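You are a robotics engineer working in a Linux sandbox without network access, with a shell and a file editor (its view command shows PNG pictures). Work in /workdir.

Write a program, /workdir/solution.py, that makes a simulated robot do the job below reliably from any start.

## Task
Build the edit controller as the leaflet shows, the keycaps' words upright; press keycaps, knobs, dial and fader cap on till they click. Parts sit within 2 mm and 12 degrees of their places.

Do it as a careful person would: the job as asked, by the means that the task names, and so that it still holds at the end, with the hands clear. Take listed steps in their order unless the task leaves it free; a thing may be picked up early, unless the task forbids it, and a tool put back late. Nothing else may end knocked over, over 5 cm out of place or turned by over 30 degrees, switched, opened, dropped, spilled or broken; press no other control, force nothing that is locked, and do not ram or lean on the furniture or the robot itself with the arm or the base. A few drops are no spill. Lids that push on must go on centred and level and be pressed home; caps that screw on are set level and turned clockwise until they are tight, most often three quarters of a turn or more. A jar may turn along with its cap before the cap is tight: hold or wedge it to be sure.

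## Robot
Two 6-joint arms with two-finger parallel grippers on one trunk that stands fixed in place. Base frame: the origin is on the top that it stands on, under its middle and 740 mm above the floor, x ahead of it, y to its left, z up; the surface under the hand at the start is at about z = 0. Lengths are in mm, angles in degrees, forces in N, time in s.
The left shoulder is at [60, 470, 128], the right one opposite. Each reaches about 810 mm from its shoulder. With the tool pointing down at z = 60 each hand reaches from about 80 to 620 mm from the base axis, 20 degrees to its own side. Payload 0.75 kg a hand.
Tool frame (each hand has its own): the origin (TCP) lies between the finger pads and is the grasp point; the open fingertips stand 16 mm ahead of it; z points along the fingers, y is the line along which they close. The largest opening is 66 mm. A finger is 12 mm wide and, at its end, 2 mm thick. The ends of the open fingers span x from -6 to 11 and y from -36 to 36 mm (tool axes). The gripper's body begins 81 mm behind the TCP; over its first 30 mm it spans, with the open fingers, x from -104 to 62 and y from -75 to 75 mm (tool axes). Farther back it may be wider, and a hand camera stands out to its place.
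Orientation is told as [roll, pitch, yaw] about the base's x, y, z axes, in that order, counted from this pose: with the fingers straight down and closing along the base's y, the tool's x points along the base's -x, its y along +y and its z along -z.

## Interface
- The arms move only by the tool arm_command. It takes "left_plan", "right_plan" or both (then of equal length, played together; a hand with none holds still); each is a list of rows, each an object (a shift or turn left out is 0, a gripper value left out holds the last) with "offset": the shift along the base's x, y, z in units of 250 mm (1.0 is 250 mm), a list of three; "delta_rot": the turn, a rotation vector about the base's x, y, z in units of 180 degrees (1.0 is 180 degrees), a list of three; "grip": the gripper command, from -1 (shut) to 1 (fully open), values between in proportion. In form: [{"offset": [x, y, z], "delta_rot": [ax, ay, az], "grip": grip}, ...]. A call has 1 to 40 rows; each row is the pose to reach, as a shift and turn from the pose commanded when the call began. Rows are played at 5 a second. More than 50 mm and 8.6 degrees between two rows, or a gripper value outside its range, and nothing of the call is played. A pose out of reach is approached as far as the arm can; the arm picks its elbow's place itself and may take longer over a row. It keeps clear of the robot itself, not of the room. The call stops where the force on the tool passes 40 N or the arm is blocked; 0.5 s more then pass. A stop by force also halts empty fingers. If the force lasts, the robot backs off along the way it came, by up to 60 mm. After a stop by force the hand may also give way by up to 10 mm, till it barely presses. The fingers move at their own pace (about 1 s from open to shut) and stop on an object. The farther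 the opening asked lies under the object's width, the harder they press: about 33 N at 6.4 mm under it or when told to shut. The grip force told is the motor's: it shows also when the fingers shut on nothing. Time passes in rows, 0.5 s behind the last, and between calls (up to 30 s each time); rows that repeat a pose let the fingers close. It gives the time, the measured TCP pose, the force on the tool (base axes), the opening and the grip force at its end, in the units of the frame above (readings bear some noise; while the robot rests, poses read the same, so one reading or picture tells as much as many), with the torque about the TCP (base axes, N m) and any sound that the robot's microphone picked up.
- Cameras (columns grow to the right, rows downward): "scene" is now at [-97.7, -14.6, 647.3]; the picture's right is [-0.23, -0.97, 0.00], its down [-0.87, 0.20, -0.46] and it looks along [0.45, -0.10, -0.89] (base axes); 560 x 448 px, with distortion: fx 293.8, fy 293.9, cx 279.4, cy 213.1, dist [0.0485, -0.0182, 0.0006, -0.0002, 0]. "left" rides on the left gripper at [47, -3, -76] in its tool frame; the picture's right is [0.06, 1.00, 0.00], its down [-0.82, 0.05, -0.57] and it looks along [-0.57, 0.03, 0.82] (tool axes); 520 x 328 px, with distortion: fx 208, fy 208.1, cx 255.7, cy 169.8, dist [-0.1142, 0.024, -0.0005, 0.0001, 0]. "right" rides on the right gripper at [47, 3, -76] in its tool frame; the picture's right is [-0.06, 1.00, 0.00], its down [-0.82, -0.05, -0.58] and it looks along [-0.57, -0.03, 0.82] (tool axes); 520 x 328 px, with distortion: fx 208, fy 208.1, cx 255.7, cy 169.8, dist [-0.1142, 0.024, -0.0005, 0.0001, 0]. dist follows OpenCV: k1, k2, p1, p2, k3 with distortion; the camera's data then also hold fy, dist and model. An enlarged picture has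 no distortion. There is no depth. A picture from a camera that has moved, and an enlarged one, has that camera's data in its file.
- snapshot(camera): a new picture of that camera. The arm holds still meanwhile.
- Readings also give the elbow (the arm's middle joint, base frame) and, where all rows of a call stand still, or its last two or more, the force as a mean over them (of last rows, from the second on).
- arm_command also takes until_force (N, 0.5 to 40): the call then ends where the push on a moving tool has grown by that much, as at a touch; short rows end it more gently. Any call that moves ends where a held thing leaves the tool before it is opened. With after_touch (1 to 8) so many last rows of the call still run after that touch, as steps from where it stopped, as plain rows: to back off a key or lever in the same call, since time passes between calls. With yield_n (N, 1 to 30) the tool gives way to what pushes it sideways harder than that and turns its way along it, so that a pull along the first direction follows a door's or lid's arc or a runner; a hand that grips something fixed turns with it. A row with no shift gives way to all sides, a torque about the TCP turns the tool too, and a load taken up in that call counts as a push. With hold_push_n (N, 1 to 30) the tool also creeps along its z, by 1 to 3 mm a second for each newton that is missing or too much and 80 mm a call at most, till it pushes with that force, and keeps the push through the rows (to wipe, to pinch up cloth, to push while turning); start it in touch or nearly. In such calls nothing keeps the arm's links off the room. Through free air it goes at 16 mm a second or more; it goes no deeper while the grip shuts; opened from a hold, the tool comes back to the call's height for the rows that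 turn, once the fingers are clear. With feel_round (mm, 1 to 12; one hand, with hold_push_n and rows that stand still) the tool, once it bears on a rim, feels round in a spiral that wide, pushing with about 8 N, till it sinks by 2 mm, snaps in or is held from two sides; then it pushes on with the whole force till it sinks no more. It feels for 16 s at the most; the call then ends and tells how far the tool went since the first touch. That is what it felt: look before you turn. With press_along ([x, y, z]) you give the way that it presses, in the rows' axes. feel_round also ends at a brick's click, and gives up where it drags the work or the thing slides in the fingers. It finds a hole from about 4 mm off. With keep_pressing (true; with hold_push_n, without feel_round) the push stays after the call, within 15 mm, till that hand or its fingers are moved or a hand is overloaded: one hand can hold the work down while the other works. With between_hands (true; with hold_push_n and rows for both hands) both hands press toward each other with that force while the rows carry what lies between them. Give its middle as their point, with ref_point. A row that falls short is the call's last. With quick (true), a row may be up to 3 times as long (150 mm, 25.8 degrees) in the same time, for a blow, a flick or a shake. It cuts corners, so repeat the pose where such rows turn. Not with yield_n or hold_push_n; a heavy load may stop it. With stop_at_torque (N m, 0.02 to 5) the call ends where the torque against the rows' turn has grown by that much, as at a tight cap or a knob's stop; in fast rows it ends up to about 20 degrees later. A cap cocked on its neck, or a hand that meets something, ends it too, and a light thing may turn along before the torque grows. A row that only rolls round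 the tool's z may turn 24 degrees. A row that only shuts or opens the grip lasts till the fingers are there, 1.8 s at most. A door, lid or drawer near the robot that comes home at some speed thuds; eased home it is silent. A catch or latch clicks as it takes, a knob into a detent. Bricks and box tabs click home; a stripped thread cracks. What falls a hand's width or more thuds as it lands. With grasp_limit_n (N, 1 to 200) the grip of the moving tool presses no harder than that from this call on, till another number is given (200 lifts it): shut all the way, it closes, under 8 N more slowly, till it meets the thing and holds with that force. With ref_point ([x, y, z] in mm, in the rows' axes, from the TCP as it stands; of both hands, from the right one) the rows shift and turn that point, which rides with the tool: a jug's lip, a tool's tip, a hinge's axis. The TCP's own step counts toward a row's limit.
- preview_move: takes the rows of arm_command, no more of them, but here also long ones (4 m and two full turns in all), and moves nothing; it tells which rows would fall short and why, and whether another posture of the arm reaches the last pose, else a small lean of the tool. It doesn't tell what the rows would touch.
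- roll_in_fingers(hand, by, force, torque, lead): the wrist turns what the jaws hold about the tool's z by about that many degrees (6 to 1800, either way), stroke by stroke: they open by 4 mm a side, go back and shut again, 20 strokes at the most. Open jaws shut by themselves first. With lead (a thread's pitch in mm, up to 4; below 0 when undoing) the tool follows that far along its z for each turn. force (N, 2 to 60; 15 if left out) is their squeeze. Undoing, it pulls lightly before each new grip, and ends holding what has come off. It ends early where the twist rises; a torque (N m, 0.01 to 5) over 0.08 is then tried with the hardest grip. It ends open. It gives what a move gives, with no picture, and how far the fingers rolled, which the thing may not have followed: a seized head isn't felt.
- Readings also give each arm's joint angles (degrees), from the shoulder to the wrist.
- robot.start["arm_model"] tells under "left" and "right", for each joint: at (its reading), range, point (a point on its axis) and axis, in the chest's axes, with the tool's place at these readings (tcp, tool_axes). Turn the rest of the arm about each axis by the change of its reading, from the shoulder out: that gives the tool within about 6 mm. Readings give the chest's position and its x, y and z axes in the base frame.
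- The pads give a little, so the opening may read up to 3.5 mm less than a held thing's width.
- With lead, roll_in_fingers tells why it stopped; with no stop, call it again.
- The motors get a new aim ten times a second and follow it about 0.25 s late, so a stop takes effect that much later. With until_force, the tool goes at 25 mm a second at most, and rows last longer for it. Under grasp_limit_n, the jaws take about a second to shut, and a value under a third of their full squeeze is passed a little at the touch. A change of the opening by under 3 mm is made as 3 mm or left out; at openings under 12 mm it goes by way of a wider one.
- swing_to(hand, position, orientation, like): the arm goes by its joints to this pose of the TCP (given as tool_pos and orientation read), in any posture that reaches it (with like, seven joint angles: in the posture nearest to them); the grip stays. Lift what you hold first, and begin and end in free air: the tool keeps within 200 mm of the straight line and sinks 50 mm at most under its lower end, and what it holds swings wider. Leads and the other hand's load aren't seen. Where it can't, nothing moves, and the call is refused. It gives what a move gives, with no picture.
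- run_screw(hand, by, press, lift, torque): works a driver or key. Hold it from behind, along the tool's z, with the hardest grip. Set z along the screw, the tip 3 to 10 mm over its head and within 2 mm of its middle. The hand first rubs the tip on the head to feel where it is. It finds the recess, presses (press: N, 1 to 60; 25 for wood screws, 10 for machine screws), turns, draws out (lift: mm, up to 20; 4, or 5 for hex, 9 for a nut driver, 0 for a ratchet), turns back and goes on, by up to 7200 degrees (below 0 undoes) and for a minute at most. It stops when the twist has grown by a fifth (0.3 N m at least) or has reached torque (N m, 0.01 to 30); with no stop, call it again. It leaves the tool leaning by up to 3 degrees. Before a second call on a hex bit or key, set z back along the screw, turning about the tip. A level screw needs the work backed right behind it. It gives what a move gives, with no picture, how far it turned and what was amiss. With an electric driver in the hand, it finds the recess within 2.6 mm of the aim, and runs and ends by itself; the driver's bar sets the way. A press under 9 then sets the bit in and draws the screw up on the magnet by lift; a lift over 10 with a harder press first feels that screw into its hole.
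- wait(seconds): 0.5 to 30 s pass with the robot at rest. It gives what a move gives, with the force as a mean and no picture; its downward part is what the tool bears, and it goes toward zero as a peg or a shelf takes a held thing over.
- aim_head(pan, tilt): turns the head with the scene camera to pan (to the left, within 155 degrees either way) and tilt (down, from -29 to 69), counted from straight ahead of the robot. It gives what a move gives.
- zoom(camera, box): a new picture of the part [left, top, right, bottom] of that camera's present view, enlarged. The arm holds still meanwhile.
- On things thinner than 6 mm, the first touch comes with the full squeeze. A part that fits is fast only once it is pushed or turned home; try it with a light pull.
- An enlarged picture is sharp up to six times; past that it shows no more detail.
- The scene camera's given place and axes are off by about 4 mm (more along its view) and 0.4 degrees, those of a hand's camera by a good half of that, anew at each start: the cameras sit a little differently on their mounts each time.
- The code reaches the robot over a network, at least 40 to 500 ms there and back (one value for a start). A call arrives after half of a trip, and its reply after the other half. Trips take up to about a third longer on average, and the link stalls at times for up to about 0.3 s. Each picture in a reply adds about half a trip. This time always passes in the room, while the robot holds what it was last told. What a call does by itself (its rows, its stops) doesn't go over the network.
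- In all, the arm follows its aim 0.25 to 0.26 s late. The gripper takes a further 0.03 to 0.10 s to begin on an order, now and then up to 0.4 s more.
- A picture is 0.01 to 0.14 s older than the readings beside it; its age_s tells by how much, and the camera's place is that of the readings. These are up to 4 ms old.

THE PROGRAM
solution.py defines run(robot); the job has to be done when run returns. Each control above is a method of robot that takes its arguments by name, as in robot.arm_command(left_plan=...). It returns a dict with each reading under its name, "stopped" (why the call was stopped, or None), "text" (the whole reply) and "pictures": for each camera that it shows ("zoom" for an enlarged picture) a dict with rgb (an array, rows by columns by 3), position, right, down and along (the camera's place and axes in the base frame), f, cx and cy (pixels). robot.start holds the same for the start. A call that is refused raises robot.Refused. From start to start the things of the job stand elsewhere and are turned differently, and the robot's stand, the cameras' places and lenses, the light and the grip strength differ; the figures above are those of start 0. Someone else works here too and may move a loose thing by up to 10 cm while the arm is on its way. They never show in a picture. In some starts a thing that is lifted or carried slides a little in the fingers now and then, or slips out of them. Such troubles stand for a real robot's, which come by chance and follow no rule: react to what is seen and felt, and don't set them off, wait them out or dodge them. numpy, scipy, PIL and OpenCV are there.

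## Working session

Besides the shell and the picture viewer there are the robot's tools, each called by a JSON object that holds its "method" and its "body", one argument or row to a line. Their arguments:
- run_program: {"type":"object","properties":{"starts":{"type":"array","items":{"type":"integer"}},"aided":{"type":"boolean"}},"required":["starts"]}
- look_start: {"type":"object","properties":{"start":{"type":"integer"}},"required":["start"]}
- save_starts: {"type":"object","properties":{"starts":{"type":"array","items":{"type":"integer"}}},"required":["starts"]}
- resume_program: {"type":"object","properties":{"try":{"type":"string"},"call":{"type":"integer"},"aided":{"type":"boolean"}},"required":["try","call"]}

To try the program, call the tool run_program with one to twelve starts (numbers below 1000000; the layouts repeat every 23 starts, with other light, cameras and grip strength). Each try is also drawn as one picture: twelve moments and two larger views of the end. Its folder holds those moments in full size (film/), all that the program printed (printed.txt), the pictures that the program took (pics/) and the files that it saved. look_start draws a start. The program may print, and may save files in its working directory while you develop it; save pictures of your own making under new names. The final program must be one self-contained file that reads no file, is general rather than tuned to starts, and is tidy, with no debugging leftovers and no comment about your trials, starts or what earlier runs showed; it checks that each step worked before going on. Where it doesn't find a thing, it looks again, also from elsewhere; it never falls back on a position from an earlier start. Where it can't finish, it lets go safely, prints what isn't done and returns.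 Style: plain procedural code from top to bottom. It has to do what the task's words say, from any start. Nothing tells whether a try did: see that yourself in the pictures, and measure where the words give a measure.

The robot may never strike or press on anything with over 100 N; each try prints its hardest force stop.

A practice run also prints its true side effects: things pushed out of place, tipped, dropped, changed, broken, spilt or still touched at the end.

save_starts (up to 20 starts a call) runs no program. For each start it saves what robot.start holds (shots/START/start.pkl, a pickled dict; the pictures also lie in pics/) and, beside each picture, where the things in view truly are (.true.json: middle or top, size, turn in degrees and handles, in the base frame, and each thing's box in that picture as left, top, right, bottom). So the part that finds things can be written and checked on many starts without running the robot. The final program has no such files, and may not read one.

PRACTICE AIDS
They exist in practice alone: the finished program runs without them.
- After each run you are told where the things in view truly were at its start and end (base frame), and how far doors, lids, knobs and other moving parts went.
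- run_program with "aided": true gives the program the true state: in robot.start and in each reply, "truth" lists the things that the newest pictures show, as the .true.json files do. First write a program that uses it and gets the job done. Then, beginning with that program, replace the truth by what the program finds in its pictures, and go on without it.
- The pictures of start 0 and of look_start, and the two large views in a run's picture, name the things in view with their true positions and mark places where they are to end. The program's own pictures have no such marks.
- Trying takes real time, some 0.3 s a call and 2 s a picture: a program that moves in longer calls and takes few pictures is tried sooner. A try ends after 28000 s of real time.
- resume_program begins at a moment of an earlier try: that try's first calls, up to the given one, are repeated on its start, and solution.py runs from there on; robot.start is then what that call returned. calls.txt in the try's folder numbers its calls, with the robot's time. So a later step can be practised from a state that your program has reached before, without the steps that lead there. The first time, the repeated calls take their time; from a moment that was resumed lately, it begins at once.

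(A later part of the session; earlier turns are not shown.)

```bash
cd /workdir; cat src/e_calibrate.py src/f_survey.py src/g_parts.py src/h_faces.py
```

```text
# ---------------------------------------------------------------- calibrating an arm on the case

def fit_errors(arm, sightings, case):
    """The arm's errors that explain best where its camera saw the case."""
    def misses(scaled):
        errors = scaled[:18] * ARM_DOUBT
        back = inv(case @ twist(scaled[18:] * (0.3, 0.3, 0.7, 0.3, 0.2, 0.1)))
        parts = [weights @ untwist(back @ camera_pose(arm, joints, errors) @ seen) for joints, seen, weights in sightings]
        return np.concatenate(parts + [scaled])

    result = least_squares(misses, np.r_[arm.errors / ARM_DOUBT, np.zeros(6)], max_nfev=6)
    return result.x[:18] * ARM_DOUBT, np.abs(result.fun[:-24]).reshape(-1, 6).max(1)


def viewpoint(arm, target, yaw, lean, distance):
    """A tool pose from which the hand's camera sees the target just above the fingers, or None."""
    outward = unit((target - SHOULDERS[arm.hand]) * (1, 1, 0))
    axes = rz(np.degrees(np.arctan2(outward[1], outward[0]))) @ ry(lean[0]) @ rx(lean[1]) @ rz(yaw) @ DOWN
    for nearer in range(0, 90, 15):
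        pose = frame(axes, target - outward * nearer - axes @ (arm.mount[:3, 3] + distance * unit((-0.2, 0, 1))))
        joints = joints_for(arm, pose)
        if in_reach(joints) and joints[2] > 40:
            return pose
    return None


def calibrate(cell, arm):
    """Looks at the case from several sides. Tells whether all the views agree on the arm's errors."""
    case, sightings = cell.case, []
    for other in cell.arms:
        park(other)
    for yaw, lean, distance in ((0, (-10, 0), 250), (-50, (-25, 15), 220), (-110, (-5, 0), 210), (-60, (8, -18), 230), (10, (-25, -20), 200),
                                (60, (5, 15), 220), (115, (-15, 0), 230), (50, (0, 0), 200)):
        pose = viewpoint(arm, case[:3, 3], yaw, lean, distance)
        if pose is None:
            continue
        go(arm, [pose], gap=66)
        view = look(arm, case[:3, 3], 1.2)
        rough = len(sightings) < 2
        found, score, spread = max((fit(view, CASE, case @ frame(rz(angle)), [10, 10, 10, 3, 3, 3], view["blockers"], 30 if rough else 14,
                                        (8, 5, 3, 2, 1.5, 1, 0.7, 0.7), 3) for angle in ((-4, 0, 4) if rough else (0,))), key=lambda r: r[1])
        note("cal", arm.hand, score, untwist(inv(case) @ found))  #D
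        if score > 0.65:
            weights = inv(np.linalg.cholesky(9 * spread + np.diag([0.4, 0.4, 0.4, 0.15, 0.15, 0.15]) ** 2))
            sightings.append((arm.joints, inv(view["camera"]) @ found, weights))
            arm.errors, misses = fit_errors(arm, sightings, case)
            arm.white = arm.white * case_colour(view, found) ** (1 / len(sightings))
    note("calibrated", arm.hand, len(sightings), misses, arm.errors)  #D
    return len(sightings) >= 5 and misses.max() < 5


# ---------------------------------------------------------------- the view from the head

def wide_picture(robot):
    """One sharp picture of the work area, put together from enlarged tiles."""
    whole = robot.snapshot(camera="scene")["pictures"]["scene"]
    corners = project(as_view(whole), [(x, y, 0) for x in (50, 450) for y in (-440, 370)])
    low, high = corners.min(0).clip(0), np.minimum(corners.max(0), whole["rgb"].shape[1::-1])
    size = (high[0] - low[0]) / 3.85 * np.array([1, 0.8])
    rows = int(np.ceil((high[1] - low[1]) / size[1] / 0.96))
    tiles = [robot.zoom(camera="scene", box=np.r_[x, y, x + size[0], y + size[1]].round().astype(int).tolist())["pictures"]["zoom"]
             for y in np.linspace(low[1], high[1] - size[1], rows) for x in np.linspace(low[0], high[0] - size[0], 4)]
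    return stitched(tiles)


def stitched(tiles):
    f = np.mean([tile["f"] for tile in tiles])
    origins = np.array([(-tile["cx"] / tile["f"] * f, -tile["cy"] / tile["f"] * f) for tile in tiles])
    low = origins.min(0)
    size = tuple((origins.max(0) - low + tiles[0]["rgb"].shape[1::-1]).astype(int).tolist())
    total, weight = 0, 1e-6
    for tile, origin in zip(tiles, origins):
        scale = f / tile["f"]
        warp = np.c_[np.eye(2) * scale, origin - low + (scale - 1) / 2]
        share = cv2.warpAffine(np.pad(np.ones(np.array(tile["rgb"].shape[:2]) - 4, np.float32), 2), warp, size)[..., None]
        total = total + share * cv2.warpAffine(np.float32(tile["rgb"]), warp, size, flags=cv2.INTER_CUBIC)
        weight = weight + share
    return dict(tiles[0], rgb=(total / weight).clip(0, 255), f=f, cx=-low[0], cy=-low[1])


def from_above(view, z, step):
    """The picture as a map of the level at height z, and the place of each of its pixels."""
    places = np.stack(np.meshgrid(np.arange(-30, 560, step), np.arange(-560, 490, step), [z], indexing="ij"), -1)[:, :, 0].astype(float)
    return sample(cv2.GaussianBlur(view["rgb"], (0, 0), step * 0.7), project(view, places)), places


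def best_matches(image, places, draw, size, yaws, count):
    """The level poses at which a drawing matches the map best. draw gives its brightness at (x, y)."""
    steps = (np.arange(size) - size // 2) * (places[1, 0, 0] - places[0, 0, 0])
    grid = np.stack(np.meshgrid(steps, steps, [0], indexing="ij"), -1)[:, :, 0]
    image, found = cv2.copyMakeBorder(np.float32(image), *[size // 2] * 4, cv2.BORDER_REPLICATE), []
    for yaw in yaws:
        local = grid @ rz(yaw)
        drawing = cv2.GaussianBlur(np.float32(draw(local[..., 0], local[..., 1])), (0, 0), 0.8)
        match = cv2.matchTemplate(image, drawing, cv2.TM_CCORR)
        row, column = np.unravel_index(match.argmax(), match.shape)
        found.append((match.max(), frame(rz(yaw), places[row, column])))
    return [pose for _, pose in sorted(found, key=lambda one: -one[0])[:count]]


def rim(x, y, width, depth, band):
    """Plus one just inside an oblong's border and minus one just outside."""
    beyond = np.maximum(np.abs(x) - width / 2, np.abs(y) - depth / 2)
    drawing = -np.clip(beyond / 3, -1, 1) * (np.abs(beyond) < band)
    return drawing - drawing.sum() / np.abs(drawing).sum() * np.abs(drawing)


def find_board(view, case):
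    """The board's pose and how well it fits."""
    rgb, places = from_above(view, BOARD_HEIGHT, 4)
    green = ((2 * rgb[..., 1] - rgb[..., 0] - rgb[..., 2]) / (rgb.sum(-1) + 30)).clip(0, 0.12)
    guess, = best_matches(-green, places, lambda x, y: rim(x, y, *BOARD_SIZE, 24), 201, np.arange(-30, 31, 1.0), 1)
    blockers, results = [(CASE[:1], case)], []
    for x, z in itertools.product((-4, 0, 4, 8), (-8, 0, 8)):
        start = moved(guess, (x, 0, 0) + z * unit(view["camera"][:3, 3] - guess[:3, 3]))
        level = fit(view, BOARD, start, [8, 8, 8, 0.002, 0.002, 1], blockers, 0, (10, 6, 4, 3), 14)[0]
        results.append(fit(view, BOARD, level, [8, 8, 8, 0.3, 0.3, 1], blockers, 0, (3, 2, 1.5, 1, 1), 14)[:2])
    return max(results, key=lambda r: r[1])


def case_drawing(x, y):
    holes = sum((np.abs(x - u) < 8) & (np.abs(y - v) < 8) for u, v in SOCKETS) + (np.hypot(x - HUB[0], y - HUB[1]) < 19)
    top = (np.abs(x) < 125) & (np.abs(y) < 63)
    return rim(x, y, 260, 136, 12) - 0.6 * (holes - top * holes.sum() / top.sum())


def find_case(view, mounted, last=None):
    """The case's pose and how well it fits. mounted are the shapes on it, with their poses in its frame."""
    def refine(guess, search):
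        blockers = [(shape, guess @ pose) for shape, pose in mounted]
        return fit(view, CASE, guess, [8, 8, 3, 3, 3, 2], blockers, search, (8, 5, 3, 2, 1.5, 1, 0.7, 0.7))[:2]

    results = [] if last is None else [refine(last, 8)]
    if not results or results[0][1] < 0.75:
        rgb, places = from_above(view, BOARD_HEIGHT + CASE_HEIGHT, 3)
        guesses = best_matches(np.log(rgb.min(-1) + 40), places, case_drawing, 111, np.arange(0, 360, 3.0), 4)
        results += [refine(guess @ frame(rz(flip)), 8) for guess in guesses for flip in (0, 180)]
    return max(results, key=lambda r: r[1])


def case_colour(view, case):
    """The colour cast of a view, taken from the grey top of the case."""
    spots = project(view, apply(case, [(x, y, 0) for x in range(-110, 111, 20) for y in (-55, 0, 50)]))
    colour = np.median(sample(view["rgb"], spots[None, inside(view, spots)])[0], axis=0)
    return colour / colour.mean()


# ---------------------------------------------------------------- finding the parts

def firm_solids(cell):
    """The table, the camera's pole, the board and the case, and what is mounted on that."""
    fixed = np.array([prism(4000, 4000, -200, 0), prism(100, 0, 0, 25), prism(55, 0, 0, 700), prism(*BOARD_SIZE, -BOARD_HEIGHT, 0) @ inv(cell.board)])
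    return np.vstack([fixed, CASE_SOLID @ inv(cell.case)] + [step.kind.solid @ inv(cell.case @ step.seat) for step in cell.done])


def clearance(points, solids):
    """How far each point is at least from these solids; below zero inside them."""
    return (solids[..., :3] @ points.T + solids[..., 3:]).max(1).min(0, initial=1000)


def skin(kind):
    """Points all over a part's surface."""
    corners = kind.points[::max(len(kind.points) // 24, 1)]
    return np.vstack([kind.points] + [(corners[:, None] * share + corners[None] * (1 - share)).reshape(-1, 3) for share in (0.25, 0.5)])


def come_to_rest(cell, view, kind, pose):
    """Slides a part along the line of sight until it rests on what lies under it."""
    sight = unit(apply(pose, kind.middle) - view["camera"][:3, 3])
    pose = moved(pose, sight * (90 - pose[2, 3]) / sight[2])
    points, solids = skin(kind), firm_solids(cell)[[0, 3, 4]]
    for _ in range(14):
        gap = clearance(apply(pose, points), solids).min()
        pose = moved(pose, sight * gap * (1 if gap > 0 else 1.2))
        if abs(gap) < 0.1:
            break
    return pose


def leads(view, kind, scale):
    """Where a part of this kind may be: pixels, each with the point of the part that would show there. scale is in pixels a mm."""
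    shrink = min(1.0, 1 / scale)
    rgb = cv2.resize(view["rgb"], None, fx=shrink, fy=shrink, interpolation=cv2.INTER_AREA)
    signs = [(kind.colour, kind.size[:2].mean() / 3, kind.size[2] * (1 if kind is JOG_DIAL else 0.65))]
    if kind is SWITCHES:
        signs = [("brown", 3.5, 21), ("light", 5, 13)]
    found = []
    for colour, radius, height in signs:
        if colour in HUES:
            like = likeness(rgb, colour)
        else:
            like = np.log(rgb.min(-1) + 30) if colour == "light" else -np.log(rgb.max(-1) + 30)
        radius *= scale * shrink
        blob = cv2.GaussianBlur(like, (0, 0), radius) - cv2.GaussianBlur(like, (0, 0), 2 * radius)
        rows, columns = np.nonzero((blob == cv2.dilate(blob, np.ones((2 * int(radius) + 3,) * 2))) & (blob > 0.04))
        order = np.argsort(-blob[rows, columns])[:kind.count + (4 if colour in HUES else 14)]
        found += [((np.array([columns[k], rows[k]]) + 0.5) / shrink - 0.5, height * UP) for k in order]
    return found


def attitudes(kind):
    """The ways a part can be turned, in groups: upright, lying or upside down, and leaning."""
    spins = np.arange(0, 360 / kind.sides, 15) if kind.sides else [0]
    yaws = np.arange(0, 360 if kind is SWITCHES else 180, 15)
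    lying = [rz(yaw) @ rx(90) @ rz(spin) for yaw in yaws for spin in ((0, 90) if kind.sides == 2 else (0,))]
    upturned = [rz(spin) @ rx(180) for spin in spins] if kind in (FADER_CAP, JOG_DIAL) else []
    tilts = (22, 45, 68, 112, 135) if kind in (SWITCHES, FADER_CAP) else (22, 45, 68)
    leaning = [rz(yaw) @ rx(tilt) @ rz(spin - yaw) for tilt in tilts for yaw in np.arange(0, 360, 45 if tilt == 22 else 30) for spin in spins[::2]]
    return [rz(spin) for spin in spins], (lying if kind is not SHUTTLE_RING else []) + upturned, leaning


def locate(cell, view, kind, pixel, point, groups, blockers=()):
    """The best pose for a part of this kind, of which this point shows at this pixel, and how well it fits."""
    best = None, 0.0
    for group in groups:
        tries = []
        for axes in attitudes(kind)[group]:
            pose = frame(axes, on_level(view, pixel, 30) - axes @ point)
            pose = come_to_rest(cell, view, kind, pose)
            scale = view["f"] / norm(pose[:3, 3] - view["camera"][:3, 3])
            places, normals, materials = outline(view, kind.shape, pose, blockers, 2.2 * scale)
            if len(places) >= 10:
                offset, strength = best_shift(view, project(view, apply(pose, places)), normals, materials, int(kind.size.max() / 4 * scale), max(int(scale / 1.5), 1))
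                tries.append((strength, moved(pose, view["camera"][:3, :2] @ offset / scale)))
        for _, pose in sorted(tries, key=lambda one: -one[0])[:2 + 2 * group]:
            found = refine(cell, view, kind, pose, group == 2, blockers)
            score = found[1] - 0.04 * group + (0.1 * ramp(read_faces(view, kind, found[0])[2], 0.5, 0.7) if kind.word else 0)
            if score > best[1]:
                best = found[0], score
        if best[1] > (0.92 if kind.word else 0.8):
            break
    return best


def refine(cell, view, kind, pose, leaning, blockers=()):
    """Fits a resting part more closely; unless it leans, it only slides and turns on its support."""
    scale = view["f"] / norm(pose[:3, 3] - view["camera"][:3, 3])
    score = 0.0
    for widths in (np.array([1.2, 0.8, 0.6]) * scale, np.maximum(np.array([0.5, 0.35]) * scale, 0.8)):
        pose = come_to_rest(cell, view, kind, pose)
        spread = np.diag(np.square([3, 3, 2, 8, 8, 8] if leaning else [3, 3, 0.3, 0.2, 0.2, 8]))
        pose, score, _ = fit(view, kind.shape, pose, about_middle(pose, kind, spread), blockers, 0, widths, 1.3 * scale)
    return pose, score


def about_middle(pose, kind, spread):
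    """Turns a covariance in the room's axes, about a part's middle, into one for twists of its pose."""
    change = np.kron(np.eye(2), pose[:3, :3].T)
    change[:3, 3:] = np.radians(np.cross(np.eye(3), kind.middle)) @ pose[:3, :3].T
    return change @ spread @ change.T


def find_parts(cell, view):
    """The loose parts in the view from the head."""
    eye = view["camera"][:3, 3]
    scale = view["f"] / norm(cell.board[:3, 3] - eye)
    taken = [(step.kind, cell.case @ step.seat) for step in cell.done]
    wanted = {kind.name: kind.count - sum(other is kind for other, _ in taken) for kind in KINDS}
    open_leads = [(kind, pixel, point, (None, 0.0)) for kind in KINDS if wanted[kind.name] for pixel, point in leads(view, kind, scale)]
    parts = []
    for group, least in ((0, 0.78), (1, 0.7), (2, 0.55)):
        hulls = [piece(None, apply(pose, kind.points)) for kind, pose in taken]
        tried = []
        for kind, pixel, point, best in open_leads:
            place = on_level(view, pixel[None], 0)
            behind = apply(inv(cell.board), place[0])[0] > BOARD_SIZE[0] / 2 + 35
            if wanted[kind.name] and not covered(place, eye, hulls)[0] and not (behind and group):
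                pose, score = locate(cell, view, kind, pixel, point, (group,), [(CASE[:1], cell.case)])
                tried.append((kind, pixel, point, max(best, (pose, score - 0.1 * behind), key=lambda r: r[1])))
        open_leads = sorted(tried, key=lambda lead: -lead[3][1])
        for kind, _, _, (pose, score) in open_leads:
            if score > least and wanted[kind.name] and all(norm(apply(pose, kind.middle) - apply(there, other.middle))
                                                           > 0.4 * (kind.size.min() + other.size.min()) + 2 for other, there in taken):
                pose, certain, _ = read_faces(view, kind, pose)
                parts.append(SimpleNamespace(kind=kind, pose=pose, known=certain and abs(pose[2, 2]) > 0.99, looks=[]))
                note("part", kind.name, score, pose[:3, 3], angle_between(pose[:3, 2], UP), certain)  #D
                taken.append((kind, pose))
                wanted[kind.name] -= 1
    return parts




def survey(cell):
    """Looks over the table with the arms out of the way. Tells whether it found the case."""
    for arm in cell.arms:
        park(arm)
    picture = wide_picture(cell.robot)
    if cell.board is None:
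        view = as_view(picture)
        case, score = find_case(view, [])
        if score < 0.6:
            return False
        board = find_board(view, case)[0]
        cell.board = frame(rz(turn_vector(board)[2]), (board[0, 3], board[1, 3], BOARD_HEIGHT))
        cell.eye, cell.white = cell.board @ inv(board) @ view["camera"], case_colour(view, case)
    view = as_view(picture, cell.eye, cell.white)
    case, score = find_case(view, [(step.kind.shape, step.seat) for step in cell.done], cell.case)
    note("survey", score, untwist(case), untwist(cell.board))  #D
    if score < 0.6:
        return False
    cell.case = case
    cell.parts = find_parts(cell, view)
    return True


# ---------------------------------------------------------------- telling top from bottom, and reading the words

def face_drawing(kind, top):
    """What a part's top or underside shows, brighter or darker than the rest, at four pixels a mm."""
    drawing = np.zeros((56, 76) if kind.word else (28, 56) if kind.sides else (44, 44), np.float32)
    y, x = (np.indices(drawing.shape) - (np.array(drawing.shape)[:, None, None] - 1) / 2) / 4
    if not top:
        drawing[np.hypot(x, y) < 3.2 if not kind.sides else (np.abs(x) < 3.3) & (np.abs(y) < (3.3 if kind.word else 1.7))] = -1
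    elif kind is FADER_CAP:
        drawing[np.abs(y) < 0.8] = 1
    elif kind.word:
        ink = cv2.putText(np.zeros((200, 600), np.uint8), kind.word, (30, 150), cv2.FONT_HERSHEY_SIMPLEX, 5, 255, 20 if len(kind.word) > 3 else 25)
        left, up, width, height = cv2.boundingRect(ink)
        across, high = {2: (38, 26), 3: (68, 24), 4: (68, 18)}[len(kind.word)]
        ink = cv2.resize(ink[up:up + height, left:left + width], (across, high), interpolation=cv2.INTER_AREA) / 255
        drawing[28 - high // 2:28 + high // 2, 38 - across // 2:38 + across // 2] = ink if kind.colour in ("green", "red", "blue") else -ink
    return drawing


def face_match(view, kind, pose):
    """How well the face that is turned to the camera matches its drawing, and how squarely it is seen."""
    eye = apply(inv(pose), view["camera"][:3, 3]) - kind.middle
    top = eye[2] > 0
    drawing = face_drawing(kind, top)
    rows, columns = (np.indices(np.add(drawing.shape, 12)) - (np.array(drawing.shape)[:, None, None] + 11) / 2) / 4
    points = np.stack([columns, rows * (-1 if top else 1), np.full(rows.shape, kind.size[2] * top)], -1)
    patch = sample(view["rgb"], project(view, apply(pose, points)))
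    patch = np.log((patch.min(-1) if drawing.max() > 0 else patch.mean(-1)) + 10)
    patch, drawing = [cv2.GaussianBlur(one, (0, 0), 1.3) - cv2.GaussianBlur(one, (0, 0), 12) for one in (patch, drawing)]
    squareness = abs(unit(eye - np.sign(eye[2]) * kind.middle)[2]) * (abs(eye[2]) > kind.middle[2])
    if not drawing.any():
        return None, squareness
    contrast = cv2.matchTemplate(patch, drawing, cv2.TM_CCOEFF).max() / (drawing ** 2).sum()
    return cv2.matchTemplate(patch, drawing, cv2.TM_CCOEFF_NORMED).max() * ramp(contrast, 0.03, 0.15), squareness


def read_faces(view, kind, pose):
    """Turns a pose, which fits a part's outline, so that it fits its marks too. Also tells whether that is certain, and the match."""
    if kind in (SWITCHES, SHUTTLE_RING, JOG_DIAL):
        return pose, True, 0.0
    centre = shift(*kind.middle)
    options = [pose @ centre @ frame(rx(flip) @ rz(spin)) @ inv(centre) for flip in (0, 180) for spin in ((0, 90, 180, 270) if kind.word else (0,))]
    matches, squareness = zip(*[face_match(view, kind, option) for option in options])
    matches = np.array([0.5 if match is None else match for match in matches])
    best = matches.argmax()
    rivals = matches[np.abs(matches - matches[best]) > 1e-3]
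    return options[best], bool(squareness[0] > 0.45 and matches[best] > 0.45 and matches[best] - rivals.max(initial=0) > 0.08), matches[best]
```

```bash
cd /workdir; cat src/i_plan.py src/j_act.py src/k_run.py
```

```text
# ---------------------------------------------------------------- planning how to take a part

STANDOFF = 38.0
# The outline of a finger at several depths: z, least and greatest x, and thickness.
FINGER = ((16, -1, 9, 2), (11, -2.5, 10, 4), (5, -5, 11, 6.4), (-2, -7, 12.5, 9.2), (-10, -10, 15, 12.4), (-22, -15, 17.5, 17), (-42, -22, 22, 25),
          (-48, -23, 28, 45), (-70, -32, 32, 45))
FINGER_POINTS = np.array([(x, y, z) for z, low, high, thick in FINGER for x in (low, (low + high) / 2, high) for y in (min(1.9 - 0.12 * z, 4), thick)])
BODY_POINTS = np.array([(x, y, z) for x, z, half in ((-104, -95, 22), (-104, -125, 22), (-64, -110, 22), (-32, -81, 75), (32, -81, 75), (62, -78, 16))
                        for y in (-half, 0, half)])


def surroundings(cell, but=None):
    """What the hand has to keep clear of: firm things, loose parts, and the leaflet that leans back behind the board."""
    loose = [part.kind.solid @ inv(part.pose) for part in cell.parts if part is not but]
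    wall = cell.board @ frame(ry(23), (BOARD_SIZE[0] / 2 + 10, 0, -BOARD_HEIGHT))
    return SimpleNamespace(firm=firm_solids(cell), loose=np.vstack(loose + [np.zeros((0, 10, 4))]), wall=inv(wall)[0])


def crowding(room, tool, gap):
    """The cost of having the hand at this pose, by how near it comes to things."""
    finger = FINGER_POINTS + (0, gap / 2, 0)
    points = apply(tool, np.vstack([finger, finger * (1, -1, 1), BODY_POINTS]))
    margins = np.r_[np.tile((16 - finger[:, 2]) / 25, 2), np.full(len(BODY_POINTS), 5)]
    firm, loose = [(clearance(points, solids) - margins).min() for solids in (room.firm, room.loose)]
    return (np.interp(firm, (-4, 0, 1.5, 4), (100, 20, 2, 0)) + np.interp(loose, (-6, -1, 1.5, 6), (40, 8, 2, 0))
            + max((points @ room.wall[:3] + room.wall[3]).max() + 10, 0) / 4)


def strain(arm, tool):
    """The cost of a tool pose, and of the one from which it is approached, by how near the joints come to their ends."""
    cost = 0.0
    for pose in (tool, tool @ shift(0, 0, -STANDOFF)):
        share = np.abs(2 * joints_for(arm, pose) - LOWEST - HIGHEST) / (HIGHEST - LOWEST)
        if share.max() >= 1:
            return np.inf
        cost += (ramp(share, 0.6, 1) ** 2).sum() + 0.1 * share[5]
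    return cost


def tilt_cost(tilt):
    return abs(tilt) / 40 + 1.5 * ((tilt + 4) / 48) ** 4


def grasps(kind, pose, tilts):
    """The tool poses that pinch a part, each with the width between the fingers and the tool's tilt."""
    if kind.sides:
        lines = [(pose[:3, k], kind.size[k]) for k in range(2 if kind is SWITCHES else 3)]
    elif abs(pose[2, 2]) > 0.99:
        lines = [(pose[:3, :3] @ rz(spin)[:, 0], kind.size[0]) for spin in range(0, 180, 15 if len(tilts) == 1 else 30)]
    else:
        lines = [(unit(np.cross(pose[:3, 2], UP)), kind.size[0]), (pose[:3, 2], kind.size[2])]
    for (line, width), side in itertools.product(lines, (1, -1)):
        if abs(line[2]) < 0.45:
            down = unit(line * line[2] - UP)
            for tilt in tilts:
                axes = np.c_[np.cross(side * line, down), side * line, down] @ ry(tilt)
                yield frame(axes, apply(pose, kind.grip) - axes @ PINCH), width, tilt


def takes(cell, part, room, tilts, limit):
    """The ways in which an arm can take a part."""
    found = []
    for tool, width, tilt in grasps(part.kind, part.pose, tilts):
        for arm in cell.arms:
            cost = strain(arm, tool) + tilt_cost(tilt)
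            if cost < limit:
                price, gap = min((crowding(room, tool, min(width + more, 66)) + price, min(width + more, 66)) for more, price in ((16, 0), (9, 1.5)))
                if cost + price < limit:
                    found.append(SimpleNamespace(arm=arm, part=part, tool=tool, width=width, gap=gap, hold=inv(tool) @ part.pose, cost=cost + price,
                                                 release=None))
    return found


def best_seat(cell, room, arm, step, hold, width):
    """Of the turns that look alike on the seat, the one that suits the arm best: its cost and the part's pose in the case's frame."""
    options = []
    for spin in range(0, 360, 360 if step.kind.word else 360 // (step.kind.sides or 12)):
        target = step.seat @ frame(rz(spin))
        tool = cell.case @ target @ inv(hold)
        cost = strain(arm, tool)
        options.append((cost + crowding(room, tool, min(width + 8, 66)) if cost < np.inf else cost, target))
    return min(options, key=lambda option: option[0])


def rests(kind, hold):
    """The ways to set a held part down: the cost, the tool's tilt, the side that will lie below, and the turns still needed then."""
    if kind.sides:
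        sides = [side * np.eye(3)[k] for k in (0, 1) for side in (1, -1)]
    else:
        sides = [side * unit(np.cross(UP, hold[1, :3] if abs(hold[1, 2]) < 0.7 else hold[0, :3])) for side in (1, -1)]
    for below, needed in [(-UP, 0)] + [(side, 1) for side in sides if kind is not SHUTTLE_RING] + [(UP, 2)] * (kind is not SWITCHES):
        down = hold[:3, :3] @ below
        if abs(down[1]) < 0.25:
            level = -np.degrees(np.arctan2(down[0], down[2]))
            across = np.abs(np.cross(below, hold[1, :3]))
            slack = 0.45 * np.degrees(np.arctan2(across ** 2 @ kind.size - 5.2, below ** 2 @ kind.size))
            for share in (0, 0.5, 1):
                tilt = level - np.sign(level) * min(share * slack, abs(level))
                if -55 <= tilt <= 46:
                    yield tilt_cost(tilt) + 2 * share, tilt, below, needed


def free_spots(cell, room, arm, part, step):
    """Open places on the board or on the table before it, at which this arm can leave a part for one that reaches the seat."""
    spots = np.array([(x, y, 0.0) for x in range(70, 391, 15) for y in range(-380, 341, 15)])
    local = apply(inv(cell.board), spots)
    beyond = (np.abs(local[:, :2]) - np.divide(BOARD_SIZE, 2)).max(1)
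    spots[:, 2] = BOARD_HEIGHT * (beyond < 0)
    others = np.vstack([room.firm[1:3], room.firm[4:], room.loose])
    free = np.minimum(clearance(spots + 8 * UP, others), np.abs(beyond) + 12 * (beyond < 0)) - part.kind.size.max() / 2
    seat = apply(cell.case, step.seat[:3, 3])
    reach = {hand: norm((spots - shoulder)[:, :2], axis=1) for hand, shoulder in SHOULDERS.items()}
    onward = np.min([ramp(reach[hand], 480, 600) + ramp(norm((seat - shoulder)[:2]), 540, 570) for hand, shoulder in SHOULDERS.items()], axis=0)
    cost = (8 * ramp(free, 55, 12) ** 2 + 8 * onward + 8 * ramp(reach[arm.hand], 480, 600) + norm(spots - part.pose[:3, 3], axis=1) / 300
            + 3 * ramp(norm(spots[:, :2], axis=1), 150, 70) + 100 * ((free < 14) | (local[:, 0] > BOARD_SIZE[0] / 2) | (reach[arm.hand] < 220)))
    chosen = []
    while len(chosen) < 6 and cost.min() < 100:
        chosen.append(spots[cost.argmin()])
        cost[norm(spots - chosen[-1], axis=1) < 40] = 100
    return chosen


def placings(room, move, spot, tilt, below):
    """The ways to leave a part on a spot, cheapest first: the cost, its pose when let go, and its pose at rest."""
    kind, found = move.part.kind, []
    for yaw in range(0, 360, 20):
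        axes = rz(yaw) @ DOWN @ ry(tilt) @ move.hold[:3, :3]
        release, rest = [frame(a, spot - (a @ kind.grip) * (1, 1, 0) - (kind.points @ a[2]).min() * UP) for a in (axes, turn_onto(axes @ below, -UP) @ axes)]
        cost = strain(move.arm, release @ inv(move.hold))
        if cost < np.inf:
            found.append((cost + crowding(room, release @ inv(move.hold), min(move.width + 12, 66)), release, rest))
    return sorted(found, key=lambda one: one[0])


def best_move(cell, room, part, step, stops, limit):
    """The best way to take a part so that it gets to its seat after being set down so many times, or None."""
    upright = part.pose[2, 2] > 0.99
    if stops == 0:
        moves = takes(cell, part, room, (0,), limit) if upright else []
        for move in moves:
            move.cost += best_seat(cell, room, move.arm, step, move.hold, move.width)[0]
        return min([move for move in moves if move.cost < limit], key=lambda move: move.cost, default=None)
    moves = takes(cell, part, room, (0, -20, 20, -35, 35) if upright else range(-55, 46, 5), limit)
    choices = sorted(((move.cost + cost + 3 * needed, move, tilt, below) for move in moves for cost, tilt, below, needed in rests(part.kind, move.hold)
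                      if needed < stops), key=lambda choice: choice[0])
    spots = {arm.hand: free_spots(cell, room, arm, part, step) for arm in cell.arms} if choices else {}
    tries = 40 if stops == 1 else 6
    for cost, move, tilt, below in choices[:16]:
        options = sorted(((price + rank / 2, release, rest) for rank, spot in enumerate(spots[move.arm.hand])
                          for price, release, rest in placings(room, move, spot, tilt, below)[:4] if price < limit / 2), key=lambda option: option[0])
        for price, release, rest in options[:min(tries, 8 if stops == 1 else 3)]:
            tries -= 1
            if best_move(cell, room, SimpleNamespace(kind=part.kind, pose=rest), step, stops - 1, limit):
                move.release, move.rest, move.cost = release, rest, cost + price
                return move
    return None


def plan(cell, parts, step):
    """The next move toward a step: with as few stops as can be, and as far from other things as can be."""
    for limit, stops in itertools.product((10, 22, 60), range(4)):
        moves = [move for move in (best_move(cell, surroundings(cell, part), part, step, stops, limit) for part in parts) if move]
        if moves:
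            return min(moves, key=lambda move: move.cost)
    return None


# ---------------------------------------------------------------- looking at a part from the hand

def recognise(cell, arm, part, times):
    """Looks for a part where it is expected, or near there, and notes its pose. Tells whether it is known for sure."""
    kind, centre = part.kind, apply(part.pose, part.kind.middle)
    view = look(arm, centre, times)
    blockers = view["blockers"] + [(CASE[:1], cell.case)]
    scale = view["f"] / norm(centre - view["camera"][:3, 3])
    tilt = 0.5 if abs(part.pose[2, 2]) > 0.99 else 3
    spread = about_middle(part.pose, kind, np.diag(np.square([5, 5, 1.5, tilt, tilt, 6])))
    pose, score, _ = max((fit(view, kind.shape, part.pose, spread, blockers, search, np.array([1.5, 1, 0.6, 0.4, 0.35]) * scale, 1.2 * scale)
                          for search in (3, 9)), key=lambda r: r[1])
    note("see", kind.name, score, untwist(inv(part.pose) @ pose), view=view, guess=part.pose, pose=pose)  #D
    if score < SURE[kind.name] or not part.known:
        near = [lead for lead in leads(view, kind, scale) if norm(lead[0] - project(view, centre)) < 22 * scale][:2]
        found = max([locate(cell, view, kind, pixel, point, (0, 1, 2), blockers) for pixel, point in near], key=lambda r: r[1], default=(None, 0))
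        note("locate", len(near), found[1], None if found[0] is None else untwist(inv(part.pose) @ found[0]))  #D
        if found[1] > score:
            pose, score = found
    if score < 0.6:
        return False
    read, certain, _ = read_faces(view, kind, pose)
    certain = certain or (part.known and norm(turn_vector(inv(part.pose) @ pose)) < 20)
    part.pose = read if read_faces(view, kind, pose)[1] else pose
    return certain


SURE = {kind.name: 0.7 for kind in KINDS}


def inspect(cell, part):
    """Looks at a part from the side, so as to see how it lies and where its top is. Each further look is from elsewhere."""
    centre, room, options = apply(part.pose, part.kind.middle), surroundings(cell), []
    for arm, yaw, tilt in itertools.product(cell.arms, range(0, 360, 30), (-15, 5)):
        axes = rz(yaw) @ DOWN @ ry(tilt)
        tool = frame(axes, centre - axes @ (-35, 0, 78))
        eye = apply(tool, arm.mount[:3, 3])
        hidden = clearance(centre + np.outer(np.arange(12, 80, 6), unit(eye - centre)), np.vstack([room.firm, surroundings(cell, part).loose])).min()
        cost = strain(arm, tool) + crowding(room, tool, 66) + 8 * ramp(hidden, 8, 0) + 10 * ramp(abs(unit(eye - centre) @ part.pose[:3, 2]), 0.75, 0.3)
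        options.append((cost + sum(6 * ramp(angle_between(eye - centre, other - centre), 70, 20) for other in part.looks), arm, tool, eye))
    cost, arm, tool, eye = min(options, key=lambda option: option[0])
    note("inspect", part.kind.name, arm.hand, cost)  #D
    part.looks.append(eye)
    if cost == np.inf or not travel(cell, arm, tool, 66):
        return False
    before = part.pose
    part.known = recognise(cell, arm, part, 2.5) or (part.pose is not before and len(part.looks) >= 3)
    return part.pose is not before or len(part.looks) < 2


# ---------------------------------------------------------------- taking and setting down

def holding(arm):
    return arm.held is not None and abs(arm.gap + 1.2 - arm.width) < 3


def let_go(arm):
    """Opens the fingers a little and draws them back along their length."""
    command(arm, [arm.aim] * 3, min(max(arm.gap, arm.width) + 8, 66))
    arm.held = None
    here = tool_pose(arm)
    go(arm, [here @ shift(0, 0, -14), moved(here @ shift(0, 0, -STANDOFF), (0, 0, 3))], 12)


def pick(cell, move):
    """Takes a part and lifts it. Returns True if it is held, None if it lies otherwise than was thought, False if it is lost."""
    arm, part = move.arm, move.part
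    if not travel(cell, arm, move.tool @ shift(0, 0, -STANDOFF), move.gap):
        return False
    before = part.pose
    part.known = recognise(cell, arm, part, 2.5 if part.kind.size[0] < 40 else 2)
    if not part.known or norm(apply(part.pose, part.kind.grip) - apply(before, part.kind.grip)) > 7 or norm(turn_vector(inv(before) @ part.pose)) > 12:
        return None
    tool = part.pose @ inv(move.hold)
    miss = close_in(arm, tool)
    note("closed in", tool[:3, :3].T @ miss, arm.force)  #D
    arm.width = move.width
    if norm(miss) < 5:
        hold = inv(tool_pose(arm)) @ part.pose
        command(arm, [arm.aim] * 2, 0)
        arm.held, arm.hold = part, frame(move.hold[:3, :3], (move.hold[:3, 3] + (apply(hold, part.kind.grip) - PINCH) * (1, 0, 1)))
    note("shut", arm.gap, move.width)  #D
    if not holding(arm):
        let_go(arm)
        return False
    cell.parts = [other for other in cell.parts if other is not part]
    return go(arm, [moved(tool_pose(arm), (0, 0, 25))], 10) and holding(arm)


def set_down(cell, arm, release, rest):
    """Leaves the held part at a free spot and looks at how it has come to lie."""
    part, tool = arm.held, release @ inv(arm.hold)
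    if not travel(cell, arm, moved(tool, (0, 0, 25))) or not holding(arm):
        return False
    go(arm, [moved(tool, (0, 0, 8)), moved(tool, (0, 0, -1))], 5)
    for _ in range(2):
        lack = tool_pose(arm)[2, 3] - tool[2, 3]
        if lack > 0.5 and not arm.adrift:
            command(arm, leg(arm, arm.aim, arm.aim + joints_for(arm, moved(tool, (0, 0, -1 - lack))) - joints_for(arm, tool), 3))
    note("set down", tool_pose(arm)[:3, 3] - tool[:3, 3], arm.force)  #D
    part.pose, part.looks = moved(rest, (tool_pose(arm) - tool)[:3, 3] * (1, 1, 0)), []
    let_go(arm)
    cell.parts.append(part)
    part.known = recognise(cell, arm, part, 2.2)
    return True


# ---------------------------------------------------------------- putting a part on the case

def measure_hold(arm):
    """Looks at how the part sits in the fingers."""
    kind, tool = arm.held.kind, tool_pose(arm)
    view = look(arm, apply(tool @ arm.hold, kind.middle), min(3.5, 115 / kind.size[0]))
    view["camera"], blockers = inv(tool) @ view["camera"], [(fingers(arm.gap), np.eye(4))]
    sight = apply(arm.hold, kind.middle) - view["camera"][:3, 3]
    scale, results = view["f"] / norm(sight), []
    for deeper, tilt in itertools.product((-3, 0, 3), (-5, 0, 5)):
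        guess = moved(shift(*PINCH) @ frame(ry(tilt)) @ shift(*-PINCH) @ arm.hold, deeper * unit(sight))
        spread = about_middle(guess, kind, np.diag(np.square([2, 1, 2, 0.6, 3, 0.6])))
        pose, score, _ = fit(view, kind.shape, guess, spread, blockers, 4, np.array([0.7, 0.45, 0.3, 0.2, 0.2]) * scale, 0.9 * scale)
        change = untwist(shift(*-PINCH) @ pose @ inv(arm.hold) @ shift(*PINCH))
        results.append((score - 0.01 * norm(change / (1, 1, 1, 2, 2, 2)), pose))
    score, pose = max(results, key=lambda r: r[0])
    note("hold", kind.name, score, untwist(shift(*-PINCH) @ pose @ inv(arm.hold) @ shift(*PINCH)), view=view, guess=arm.hold, pose=pose, gap=arm.gap)  #D
    if score > 0.45:
        arm.hold = pose
    return score > 0.45


def measure_case(cell, arm, hiding):
    """The case's pose as this hand's camera sees it, or None; hiding is the part that is in the way, with its pose."""
    view = look(arm, None, 1.25)
    shape = CASE + [one for step in cell.done for one in placed(step.kind.shape, step.seat)]
    for search in (5, 22):
        case, score, spread = fit(view, shape, cell.case, [4, 4, 2, 0.6, 0.6, 1.5], view["blockers"] + [hiding], search, (4, 2.5, 1.5, 1, 0.8, 0.8), 3.5)
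        note("case", score, untwist(inv(cell.case) @ case), view=view, guess=cell.case, pose=case, hiding=hiding[1], tool=tool_pose(arm), gap=arm.gap)  #D
        if score > 0.6:
            return case
    return None


def set_on(arm, tool, depth, offset):
    """Lowers the held part onto its place and pushes lightly. The joints always come in from the same side, so a miss repeats."""
    up = -tool[:3, 2]

    def aim(height, force=0.0, back=0.0):
        side = np.array([1, 0, 0, 1, 0, 1.5])
        return pushing(arm, moved(tool, offset + height * up), -force * up) + side * (0.2 - back)

    rows = leg(arm, arm.aim, aim(depth + 22, 0, 1), 15) + [aim(depth + 22, 0, 0.5), aim(depth + 20, 0, 0.2)]
    rows += [aim(depth + height) for height in (17, 14, 11, 8, 6, 4, 2, 0)]
    return command(arm, rows + [aim(depth - sunk, force) for sunk, force in ((2, 0), (4, 0.5), (5.5, 1.5), (5.5, 3), (5.5, 4.5))])


def mount(cell, arm, step):
    """Puts the held part on its seat and presses it home."""
    kind = step.kind
    target = best_seat(cell, surroundings(cell), arm, step, arm.hold, arm.width)[1]
    case, offset = cell.case, np.zeros(3)
    for attempt in range(6):
        if not travel(cell, arm, case @ target @ shift(0, 0, step.depth + 16) @ inv(arm.hold)) or not holding(arm) or not measure_hold(arm):
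            return False
        case = measure_case(cell, arm, (kind.shape, tool_pose(arm) @ arm.hold))
        if case is None:
            return False
        tool = case @ target @ inv(arm.hold)
        set_on(arm, tool, step.depth, offset)
        miss = untwist(inv(case @ target) @ tool_pose(arm) @ arm.hold)
        note("set on", kind.name, attempt, miss, arm.force, heard(arm))  #D
        if miss[2] < step.depth - 2.5:
            break
        offset -= (case @ target)[:3, :2] @ miss[:2] * (0.6 if attempt else 1)
    up = case[:3, 2]
    for force in (8, 12, 16, 20, 25, 30, 35):
        command(arm, [pushing(arm, moved(tool, offset), -share * force * up) for share in (0.85, 1, 1)])
        note("press", force, untwist(inv(case @ target) @ tool_pose(arm) @ arm.hold), arm.force, heard(arm))  #D
        if "click" in arm.reply["text"] or kind is SWITCHES or kind is SHUTTLE_RING:
            break
    command(arm, [pushing(arm, moved(tool, offset), -force * up) for force in (8, 2)])
    measure_hold(arm)  #D
    seen = measure_case(cell, arm, (kind.shape, tool_pose(arm) @ arm.hold))  #D
    note("seated", None if seen is None else untwist(inv(seen @ target) @ tool_pose(arm) @ arm.hold))  #D
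    let_go(arm)
    seen = measure_case(cell, arm, (kind.shape, case @ target))
    if seen is not None:
        view = look(arm, apply(seen @ target, kind.middle), 2.5 if kind.size[0] < 40 else 2)
        pose, score, _ = max((fit(view, kind.shape, seen @ target @ shift(0, 0, dz), [0.4, 0.4, 3, 1, 1, 3], view["blockers"], 0, (5, 3, 2, 1.5, 1.3))
                              for dz in (-3, 0, 3, 7)), key=lambda r: r[1])
        note("after", kind.name, score, untwist(inv(seen @ target) @ pose), view=view, guess=seen @ target, pose=pose)  #D
    cell.done.append(step)
    return True


# ---------------------------------------------------------------- the job

def work_on(cell, step):
    """Does the next thing that a step needs. Tells whether the parts are still where they are thought to be."""
    parts = [part for part in cell.parts if part.kind is step.kind]
    known = [part for part in parts if part.known]
    move = plan(cell, known, step) if known else None
    if move is None:
        return len(known) < len(parts) and inspect(cell, next(part for part in parts if not part.known))
    note("MOVE", step.kind.name, move.arm.hand, move.cost, move.tool[:3, 3], np.degrees(np.arcsin(move.tool[2, 0])), move.gap, None if move.release is None else move.rest[:3, 3])  #D
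    taken = pick(cell, move)
    if not taken:
        return taken is None
    return mount(cell, move.arm, step) if move.release is None else set_down(cell, move.arm, move.release, move.rest)


def run(robot):
    robot = watched(robot)  #D
    cell = SimpleNamespace(robot=robot, arms=[new_arm(robot, hand) for hand in SHOULDERS], board=None, case=None, parts=[], done=[])
    robot.aim_head(pan=-3, tilt=62)
    if survey(cell) and all([calibrate(cell, arm) for arm in cell.arms]):
        for step in STEPS:
            for attempt in range(8):
                if not work_on(cell, step):
                    for arm in cell.arms:
                        if holding(arm):
                            move = arm.held
                            let_go(arm)
                    survey(cell)
                if any(step is other for other in cell.done):
                    break
    for arm in cell.arms:
        park(arm)
    note("END", len(cell.done))  #D
```

```bash
cd /workdir; cat debug.py build.py lg.sh dev.py; ls runs data data/r14; ls data/r14/16 | head
```

```text
import pickle,time
np.set_printoptions(precision=1,suppress=True,linewidth=200)
CALLS=[0]; CLOCK=[0.0]; LOG=[]; OUT=open('log.txt','w')
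def note(tag,*a,**k):
    f=lambda x:f'{x:.2f}' if isinstance(x,(float,np.floating)) else str(x).replace('  ',' ').replace('[ ','[')
    line=f'{CALLS[0]} {CLOCK[0]:.0f}s {tag} '+' '.join(map(f,a))
    OUT.write(line+'\n'); OUT.flush()
    if tag in('END','FAIL'): print(line)
    if 'view' in k: k['view']={x:y for x,y in k['view'].items() if x not in('rgb','blockers')}
    if k: LOG.append(dict(k,tag=tag,args=a,call=CALLS[0])); pickle.dump(LOG,open('log.pkl','wb'))
def heard(arm):
    return [l for l in arm.reply['text'].split('\n') if not l.startswith(('left_','right_','chest','head','time','stops so'))] or ''
class watched:
    def __init__(s,r): s.r=r; s.start=r.start
    def __getattr__(s,n):
        def call(**k):
            CALLS[0]+=1; rep=getattr(s.r,n)(**k); CLOCK[0]=rep.get('time',CLOCK[0]) or CLOCK[0]
            x=[l for l in rep['text'].split('\n') if 'sound' in l or 'heard' in l]
            if x: note('SOUND',x,[a for a in rep if 'ound' in a or 'heard' in a])
            return rep
        return call
import glob,sys,re
s=''.join(open(f).read() for f in sorted(glob.glob('/workdir/src/*.py')))
if '--final' in sys.argv: s=''.join(l for l in s.splitlines(True) if not l.rstrip().endswith('#D'))
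else:
    for f in ['/workdir/debug.py']+sys.argv[1:]: s+='\n\n'+open(f).read()
s=s.rstrip()+'\n'
compile(s,'solution.py','exec'); open('/workdir/solution.py','w').write(s); print(s.count('\n'),'lines')
#!/bin/bash
# lg.sh run start from to [drop-regex]
awk -v a=$3 -v b=$4 '$1>=a && $1<=b' runs/$1_start$2/log.txt | grep -v " cal \| part ${5:+\|$5}" | sed -E 's/\["(left|right) joints allow[^"]*",? ?/[/; s/\[\]$//; s/-0\. /0 /g; s/0\. /0 /g; s/ +/ /g' | cut -c1-150
import glob,json,pickle,sys,time
import numpy as np
np.set_printoptions(precision=2,suppress=True,linewidth=170)
CALLS=[0]
def note(*a,**k): pass
exec(compile(''.join(open(f).read() for f in sorted(glob.glob('/workdir/src/*.py'))),'all','exec'))
from vt import load,stitch
from mont import mont
def undist(p):
    if 'dist' not in p: return p
    K=np.array([[p['f'],0,p['cx']-.5],[0,p['fy'],p['cy']-.5],[0,0,1]]); k=1.3; h,w=p['rgb'].shape[:2]
    K2=np.array([[p['f']*k,0,w*k/2-.5],[0,p['f']*k,h*k/2-.5],[0,0,1]])
    m=cv2.initUndistortRectifyMap(K,p['dist'],None,K2,(int(w*k),int(h*k)),cv2.CV_32FC1)
    q={a:b for a,b in p.items() if a not in('dist','fy')}; q.update(rgb=cv2.remap(p['rgb'],*m,cv2.INTER_CUBIC),f=p['f']*k,cx=w*k/2,cy=h*k/2); return q
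def overlay(view,items,scale=1,crop=None,blockers=(),spacing=4):
    im=np.clip(view['rgb'],0,255).astype(np.uint8)[...,::-1]
    px=[project(view,apply(T,outline(view,sh,T,blockers,spacing)[0])) for sh,T in items]
    o=np.zeros(2,int)
    if crop:
        a=np.vstack(px); c=((a.min(0)+a.max(0))/2 if len(a) else project(view,items[0][1][:3,3])).astype(int); o=np.clip(c-crop//2,0,np.maximum(np.array(im.shape[1::-1])-crop,0)); im=im[o[1]:o[1]+crop,o[0]:o[0]+crop]
    im=cv2.resize(im,None,fx=scale,fy=scale,interpolation=cv2.INTER_CUBIC if scale>=1 else cv2.INTER_AREA)
    for p in px:
        for u in p: cv2.circle(im,tuple((((u-o+.5)*scale-.5)*16).round().astype(int).tolist()),14,(255,255,0),-1,cv2.LINE_AA,4)
    return im
def truth(s):
    seen={}
    for c in ('scene','left','right'):
        for t in json.load(open(f'/workdir/shots/{s%23}/pics/000_{c}.true.json'))['things']: seen[(t['name'],tuple(t['centre']))]=t
    return list(seen.values())
data:
armcal.pkl
close0
fing
hand1
parts.pkl
r14
s0
s10
s14
s15
s16
s18
s21
s3
s7
s8
scene.pkl

data/r14:
1
12
13
16

runs:
003_start0
004_start0
005_start0
006_start0
007_start0
007_start10
007_start14
007_start3
008_start0
009_start0
009_start10
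009_start14
009_start15
009_start16
009_start18
009_start21
009_start3
009_start7
009_start8
010_start0
010_start5
011_start1
012_start1
012_start2
012_start5
013_start1
013_start2
013_start5
014_start1
014_start12
014_start13
014_start16
calls.txt
film.png
log.pkl
log.txt
pics
printed.txt
solution.py
```

```bash
cd /workdir; ./lg.sh 014 16 425 999 " case \| SOUND" | head -70; sed -n '465,475p' data/r14/16/calls.txt | cut -c1-260
```

```text
430 572s set down [-2.3 -4.6 1.7] [-1.6 6.5 14.2]
433 576s see knob 0.87 [0.3 -1.5 1.7 -0.5 0 -3.4]
433 576s MOVE knob right 0.13 [127.4 40 24.2] -0.00 36.50 None
437 585s see knob 0.72 [-0.2 1.4 0.1 0.1 -0.5 -2. ]
441 590s closed in [-1.9 0.1 -2.8] [-1.1 1.1 0.3]
442 591s shut 19.90 20.50
445 595s hold knob 0.68 [0.2 0.1 0 -0.1 0.2 0.1]
447 600s set on knob 0 [-1.1 -1. 9.8 -0.4 0.7 -0.3] [0.8 -0.4 8.1] 
449 601s hold knob 0.70 [0 0 0 0 0 0.]
451 605s set on knob 1 [0.2 0.4 7.4 -0.2 0.6 -0.4] [1.2 0.9 2.4] 
452 607s press 8 [-0.1 0.5 1.7 -0.1 0.4 0 ] [-0.3 -0.4 7.7] 
453 608s press 12 [-0.1 0.5 1.7 -0.1 0.4 0 ] [1.1 2.7 13.8] 
454 609s press 16 [-0.2 0.5 1.5 -0.1 0.5 0 ] [1.9 3.8 17. ] 
455 610s press 20 [-0.2 0.5 1.4 -0.1 0.5 0 ] [4.2 2. 21.5] 
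456 611s press 25 [0.2 0.4 0.6 -0.1 0.4 0 ] [3.3 2.2 22.4] 
457 612s press 30 [0.7 1. -3.5 0.1 0.2 0 ] [5.5 6. 22.3] 
458 614s press 35 [1.6 1.2 -5.2 0.1 -0.1 0 ] [7.3 7.8 26.9] 
460 615s hold knob 0.63 [-1.8 0 -6.6 -0.1 0.4 0.1]
461 615s seated [2.7 2.1 0.8 -0.5 -1.4 -2.5]
465 618s after knob 0.69 [0 0.2 0.5 -0.3 0.4 -0.8]
465 618s MOVE shuttle ring right 0.15 [347.4 -251.4 35.3] -0.00 66 None
467 622s see shuttle ring 0.74 [-1.4 1.2 1.1 -0.2 -0.1 1.4]
469 625s closed in [-0.7 -0.8 0 ] [0.4 0 2.4]
470 627s shut 33.40 57.60
487 636s survey 0.95 [272. -54.8 43.1 0.1 0.1 -90.9] [289. -53. 15. 0 0 -0.]
487 636s MOVE shuttle ring right 0.13 [346.2 -252.1 35.3] -0.00 66 None
489 644s see shuttle ring 0.73 [-1.1 1.5 1.1 -0.1 0 -0.2]
491 647s closed in [0.1 0.7 -0.6] [0.7 1.1 1.1]
492 649s shut 33.20 57.60
509 658s survey 0.95 [271.9 -54.8 43.1 0.1 0.1 -90.9] [289. -53. 15. 0 0 -0.]
509 658s MOVE shuttle ring right 0.13 [345.3 -253.1 35.3] 0.00 66 None
511 667s see shuttle ring 0.73 [-1.3 1.1 1.3 -0.1 0 -0.7]
513 669s closed in [0.1 -0.1 0.3] [0.2 0 1.3]
514 672s shut 33.30 57.60
531 681s survey 0.95 [272. -54.8 43.1 0.1 0.1 -90.9] [289. -53. 15. 0 0 -0.]
531 681s MOVE shuttle ring right 0.11 [349.8 -259.8 35.3] 0.00 66 None
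533 687s see shuttle ring 0.75 [-0.4 1. 1.3 -0.5 -0.5 3.1]
535 690s closed in [1. -0.5 0.3] [0 1.1 1.4]
536 691s shut 33.30 57.60
553 698s survey 0.95 [271.9 -54.8 43.1 0.1 0.1 -90.9] [289. -53. 15. 0 0 -0.]
553 698s MOVE shuttle ring right 0.11 [349.9 -259.5 35.3] 0.00 66 None
555 704s see shuttle ring 0.74 [-0.5 1.2 1.5 -0.6 -0.5 2.6]
557 707s closed in [0.7 0.5 0.2] [1.8 0 1.9]
558 709s shut 33.50 57.60
575 715s survey 0.95 [272. -54.8 43.1 0.1 0.1 -90.9] [289. -53. 15. 0 0 -0.]
575 715s MOVE shuttle ring right 0.11 [349.4 -259.5 35.3] 0.00 66 None
577 721s see shuttle ring 0.74 [-0.6 1. 1.3 -0.5 -0.5 2.8]
581 725s closed in [0.2 0.6 -2.4] [1.2 -0.4 0.2]
582 727s shut 33.50 57.60
599 733s survey 0.95 [272. -54.8 43.1 0.1 0.1 -90.9] [289. -53. 15. 0 0 -0.]
599 733s MOVE shuttle ring right 0.11 [349.7 -259.2 35.3] 0.00 66 None
601 739s see shuttle ring 0.75 [-0.5 1. 1.5 -0.6 -0.5 2.7]
605 743s closed in [0 1.7 -1.9] [-2.1 -1.9 0.4]
606 745s shut 33.40 57.60
623 751s survey 0.95 [272. -54.8 43.1 0.1 0.1 -90.9] [289. -53. 15. 0 0 -0.]
623 751s MOVE shuttle ring right 0.12 [350.2 -260.7 35.3] 0.00 66 None
625 757s see shuttle ring 0.76 [-0.6 0.9 1.2 -0.5 -0.5 0.5]
629 761s closed in [0.2 0.8 -0.7] [-3.1 -3.5 1.4]
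630 763s shut 33.20 57.60
647 769s survey 0.95 [272. -54.8 43.1 0.1 0.1 -90.9] [289. -53. 15. 0 0 -0.]
647 769s MOVE jog dial right 0.01 [334. -360.3 41.9] -0.00 52.00 None
649 775s see jog dial 0.83 [-0.1 1.4 0.5 -0.1 0.3 2. ]
651 778s closed in [0.1 0.3 0 ] [0.1 -0.1 1.9]
652 779s shut 34.80 36.00
655 783s hold jog dial 0.86 [0.1 0.1 -1.2 0.2 -0.2 -0.4]
657 788s set on jog dial 0 [-0.6 0.5 6.1 0.2 -0.2 -0.3] [1.6 0.5 1.2] 
658 789s press 8 [-0.4 0.4 0 0.3 -0.3 -0.2] [1. 2.3 4.6] 
659 790s press 12 [-0.4 0.4 -0.2 0.2 -0.2 -0.1] [1. 1.6 7.3] 
660 791s press 16 [-0.4 0.4 -0.3 0.2 -0.2 -0.1] [2. 4. 12.8] 
661 792s press 20 [-0.5 0.3 -0.4 0.2 -0.2 -0.1] [1.8 5.1 16.7] 
465 618.8 s zoom
466 622.0 s arm_command
467 622.0 s zoom
468 624.1 s arm_command
469 624.9 s arm_command
470 626.6 s arm_command
471 629.0 s arm_command
472 630.8 s arm_command
473 631.8 s arm_command
474 635.8 s arm_command
475 635.9 s snapshot
```

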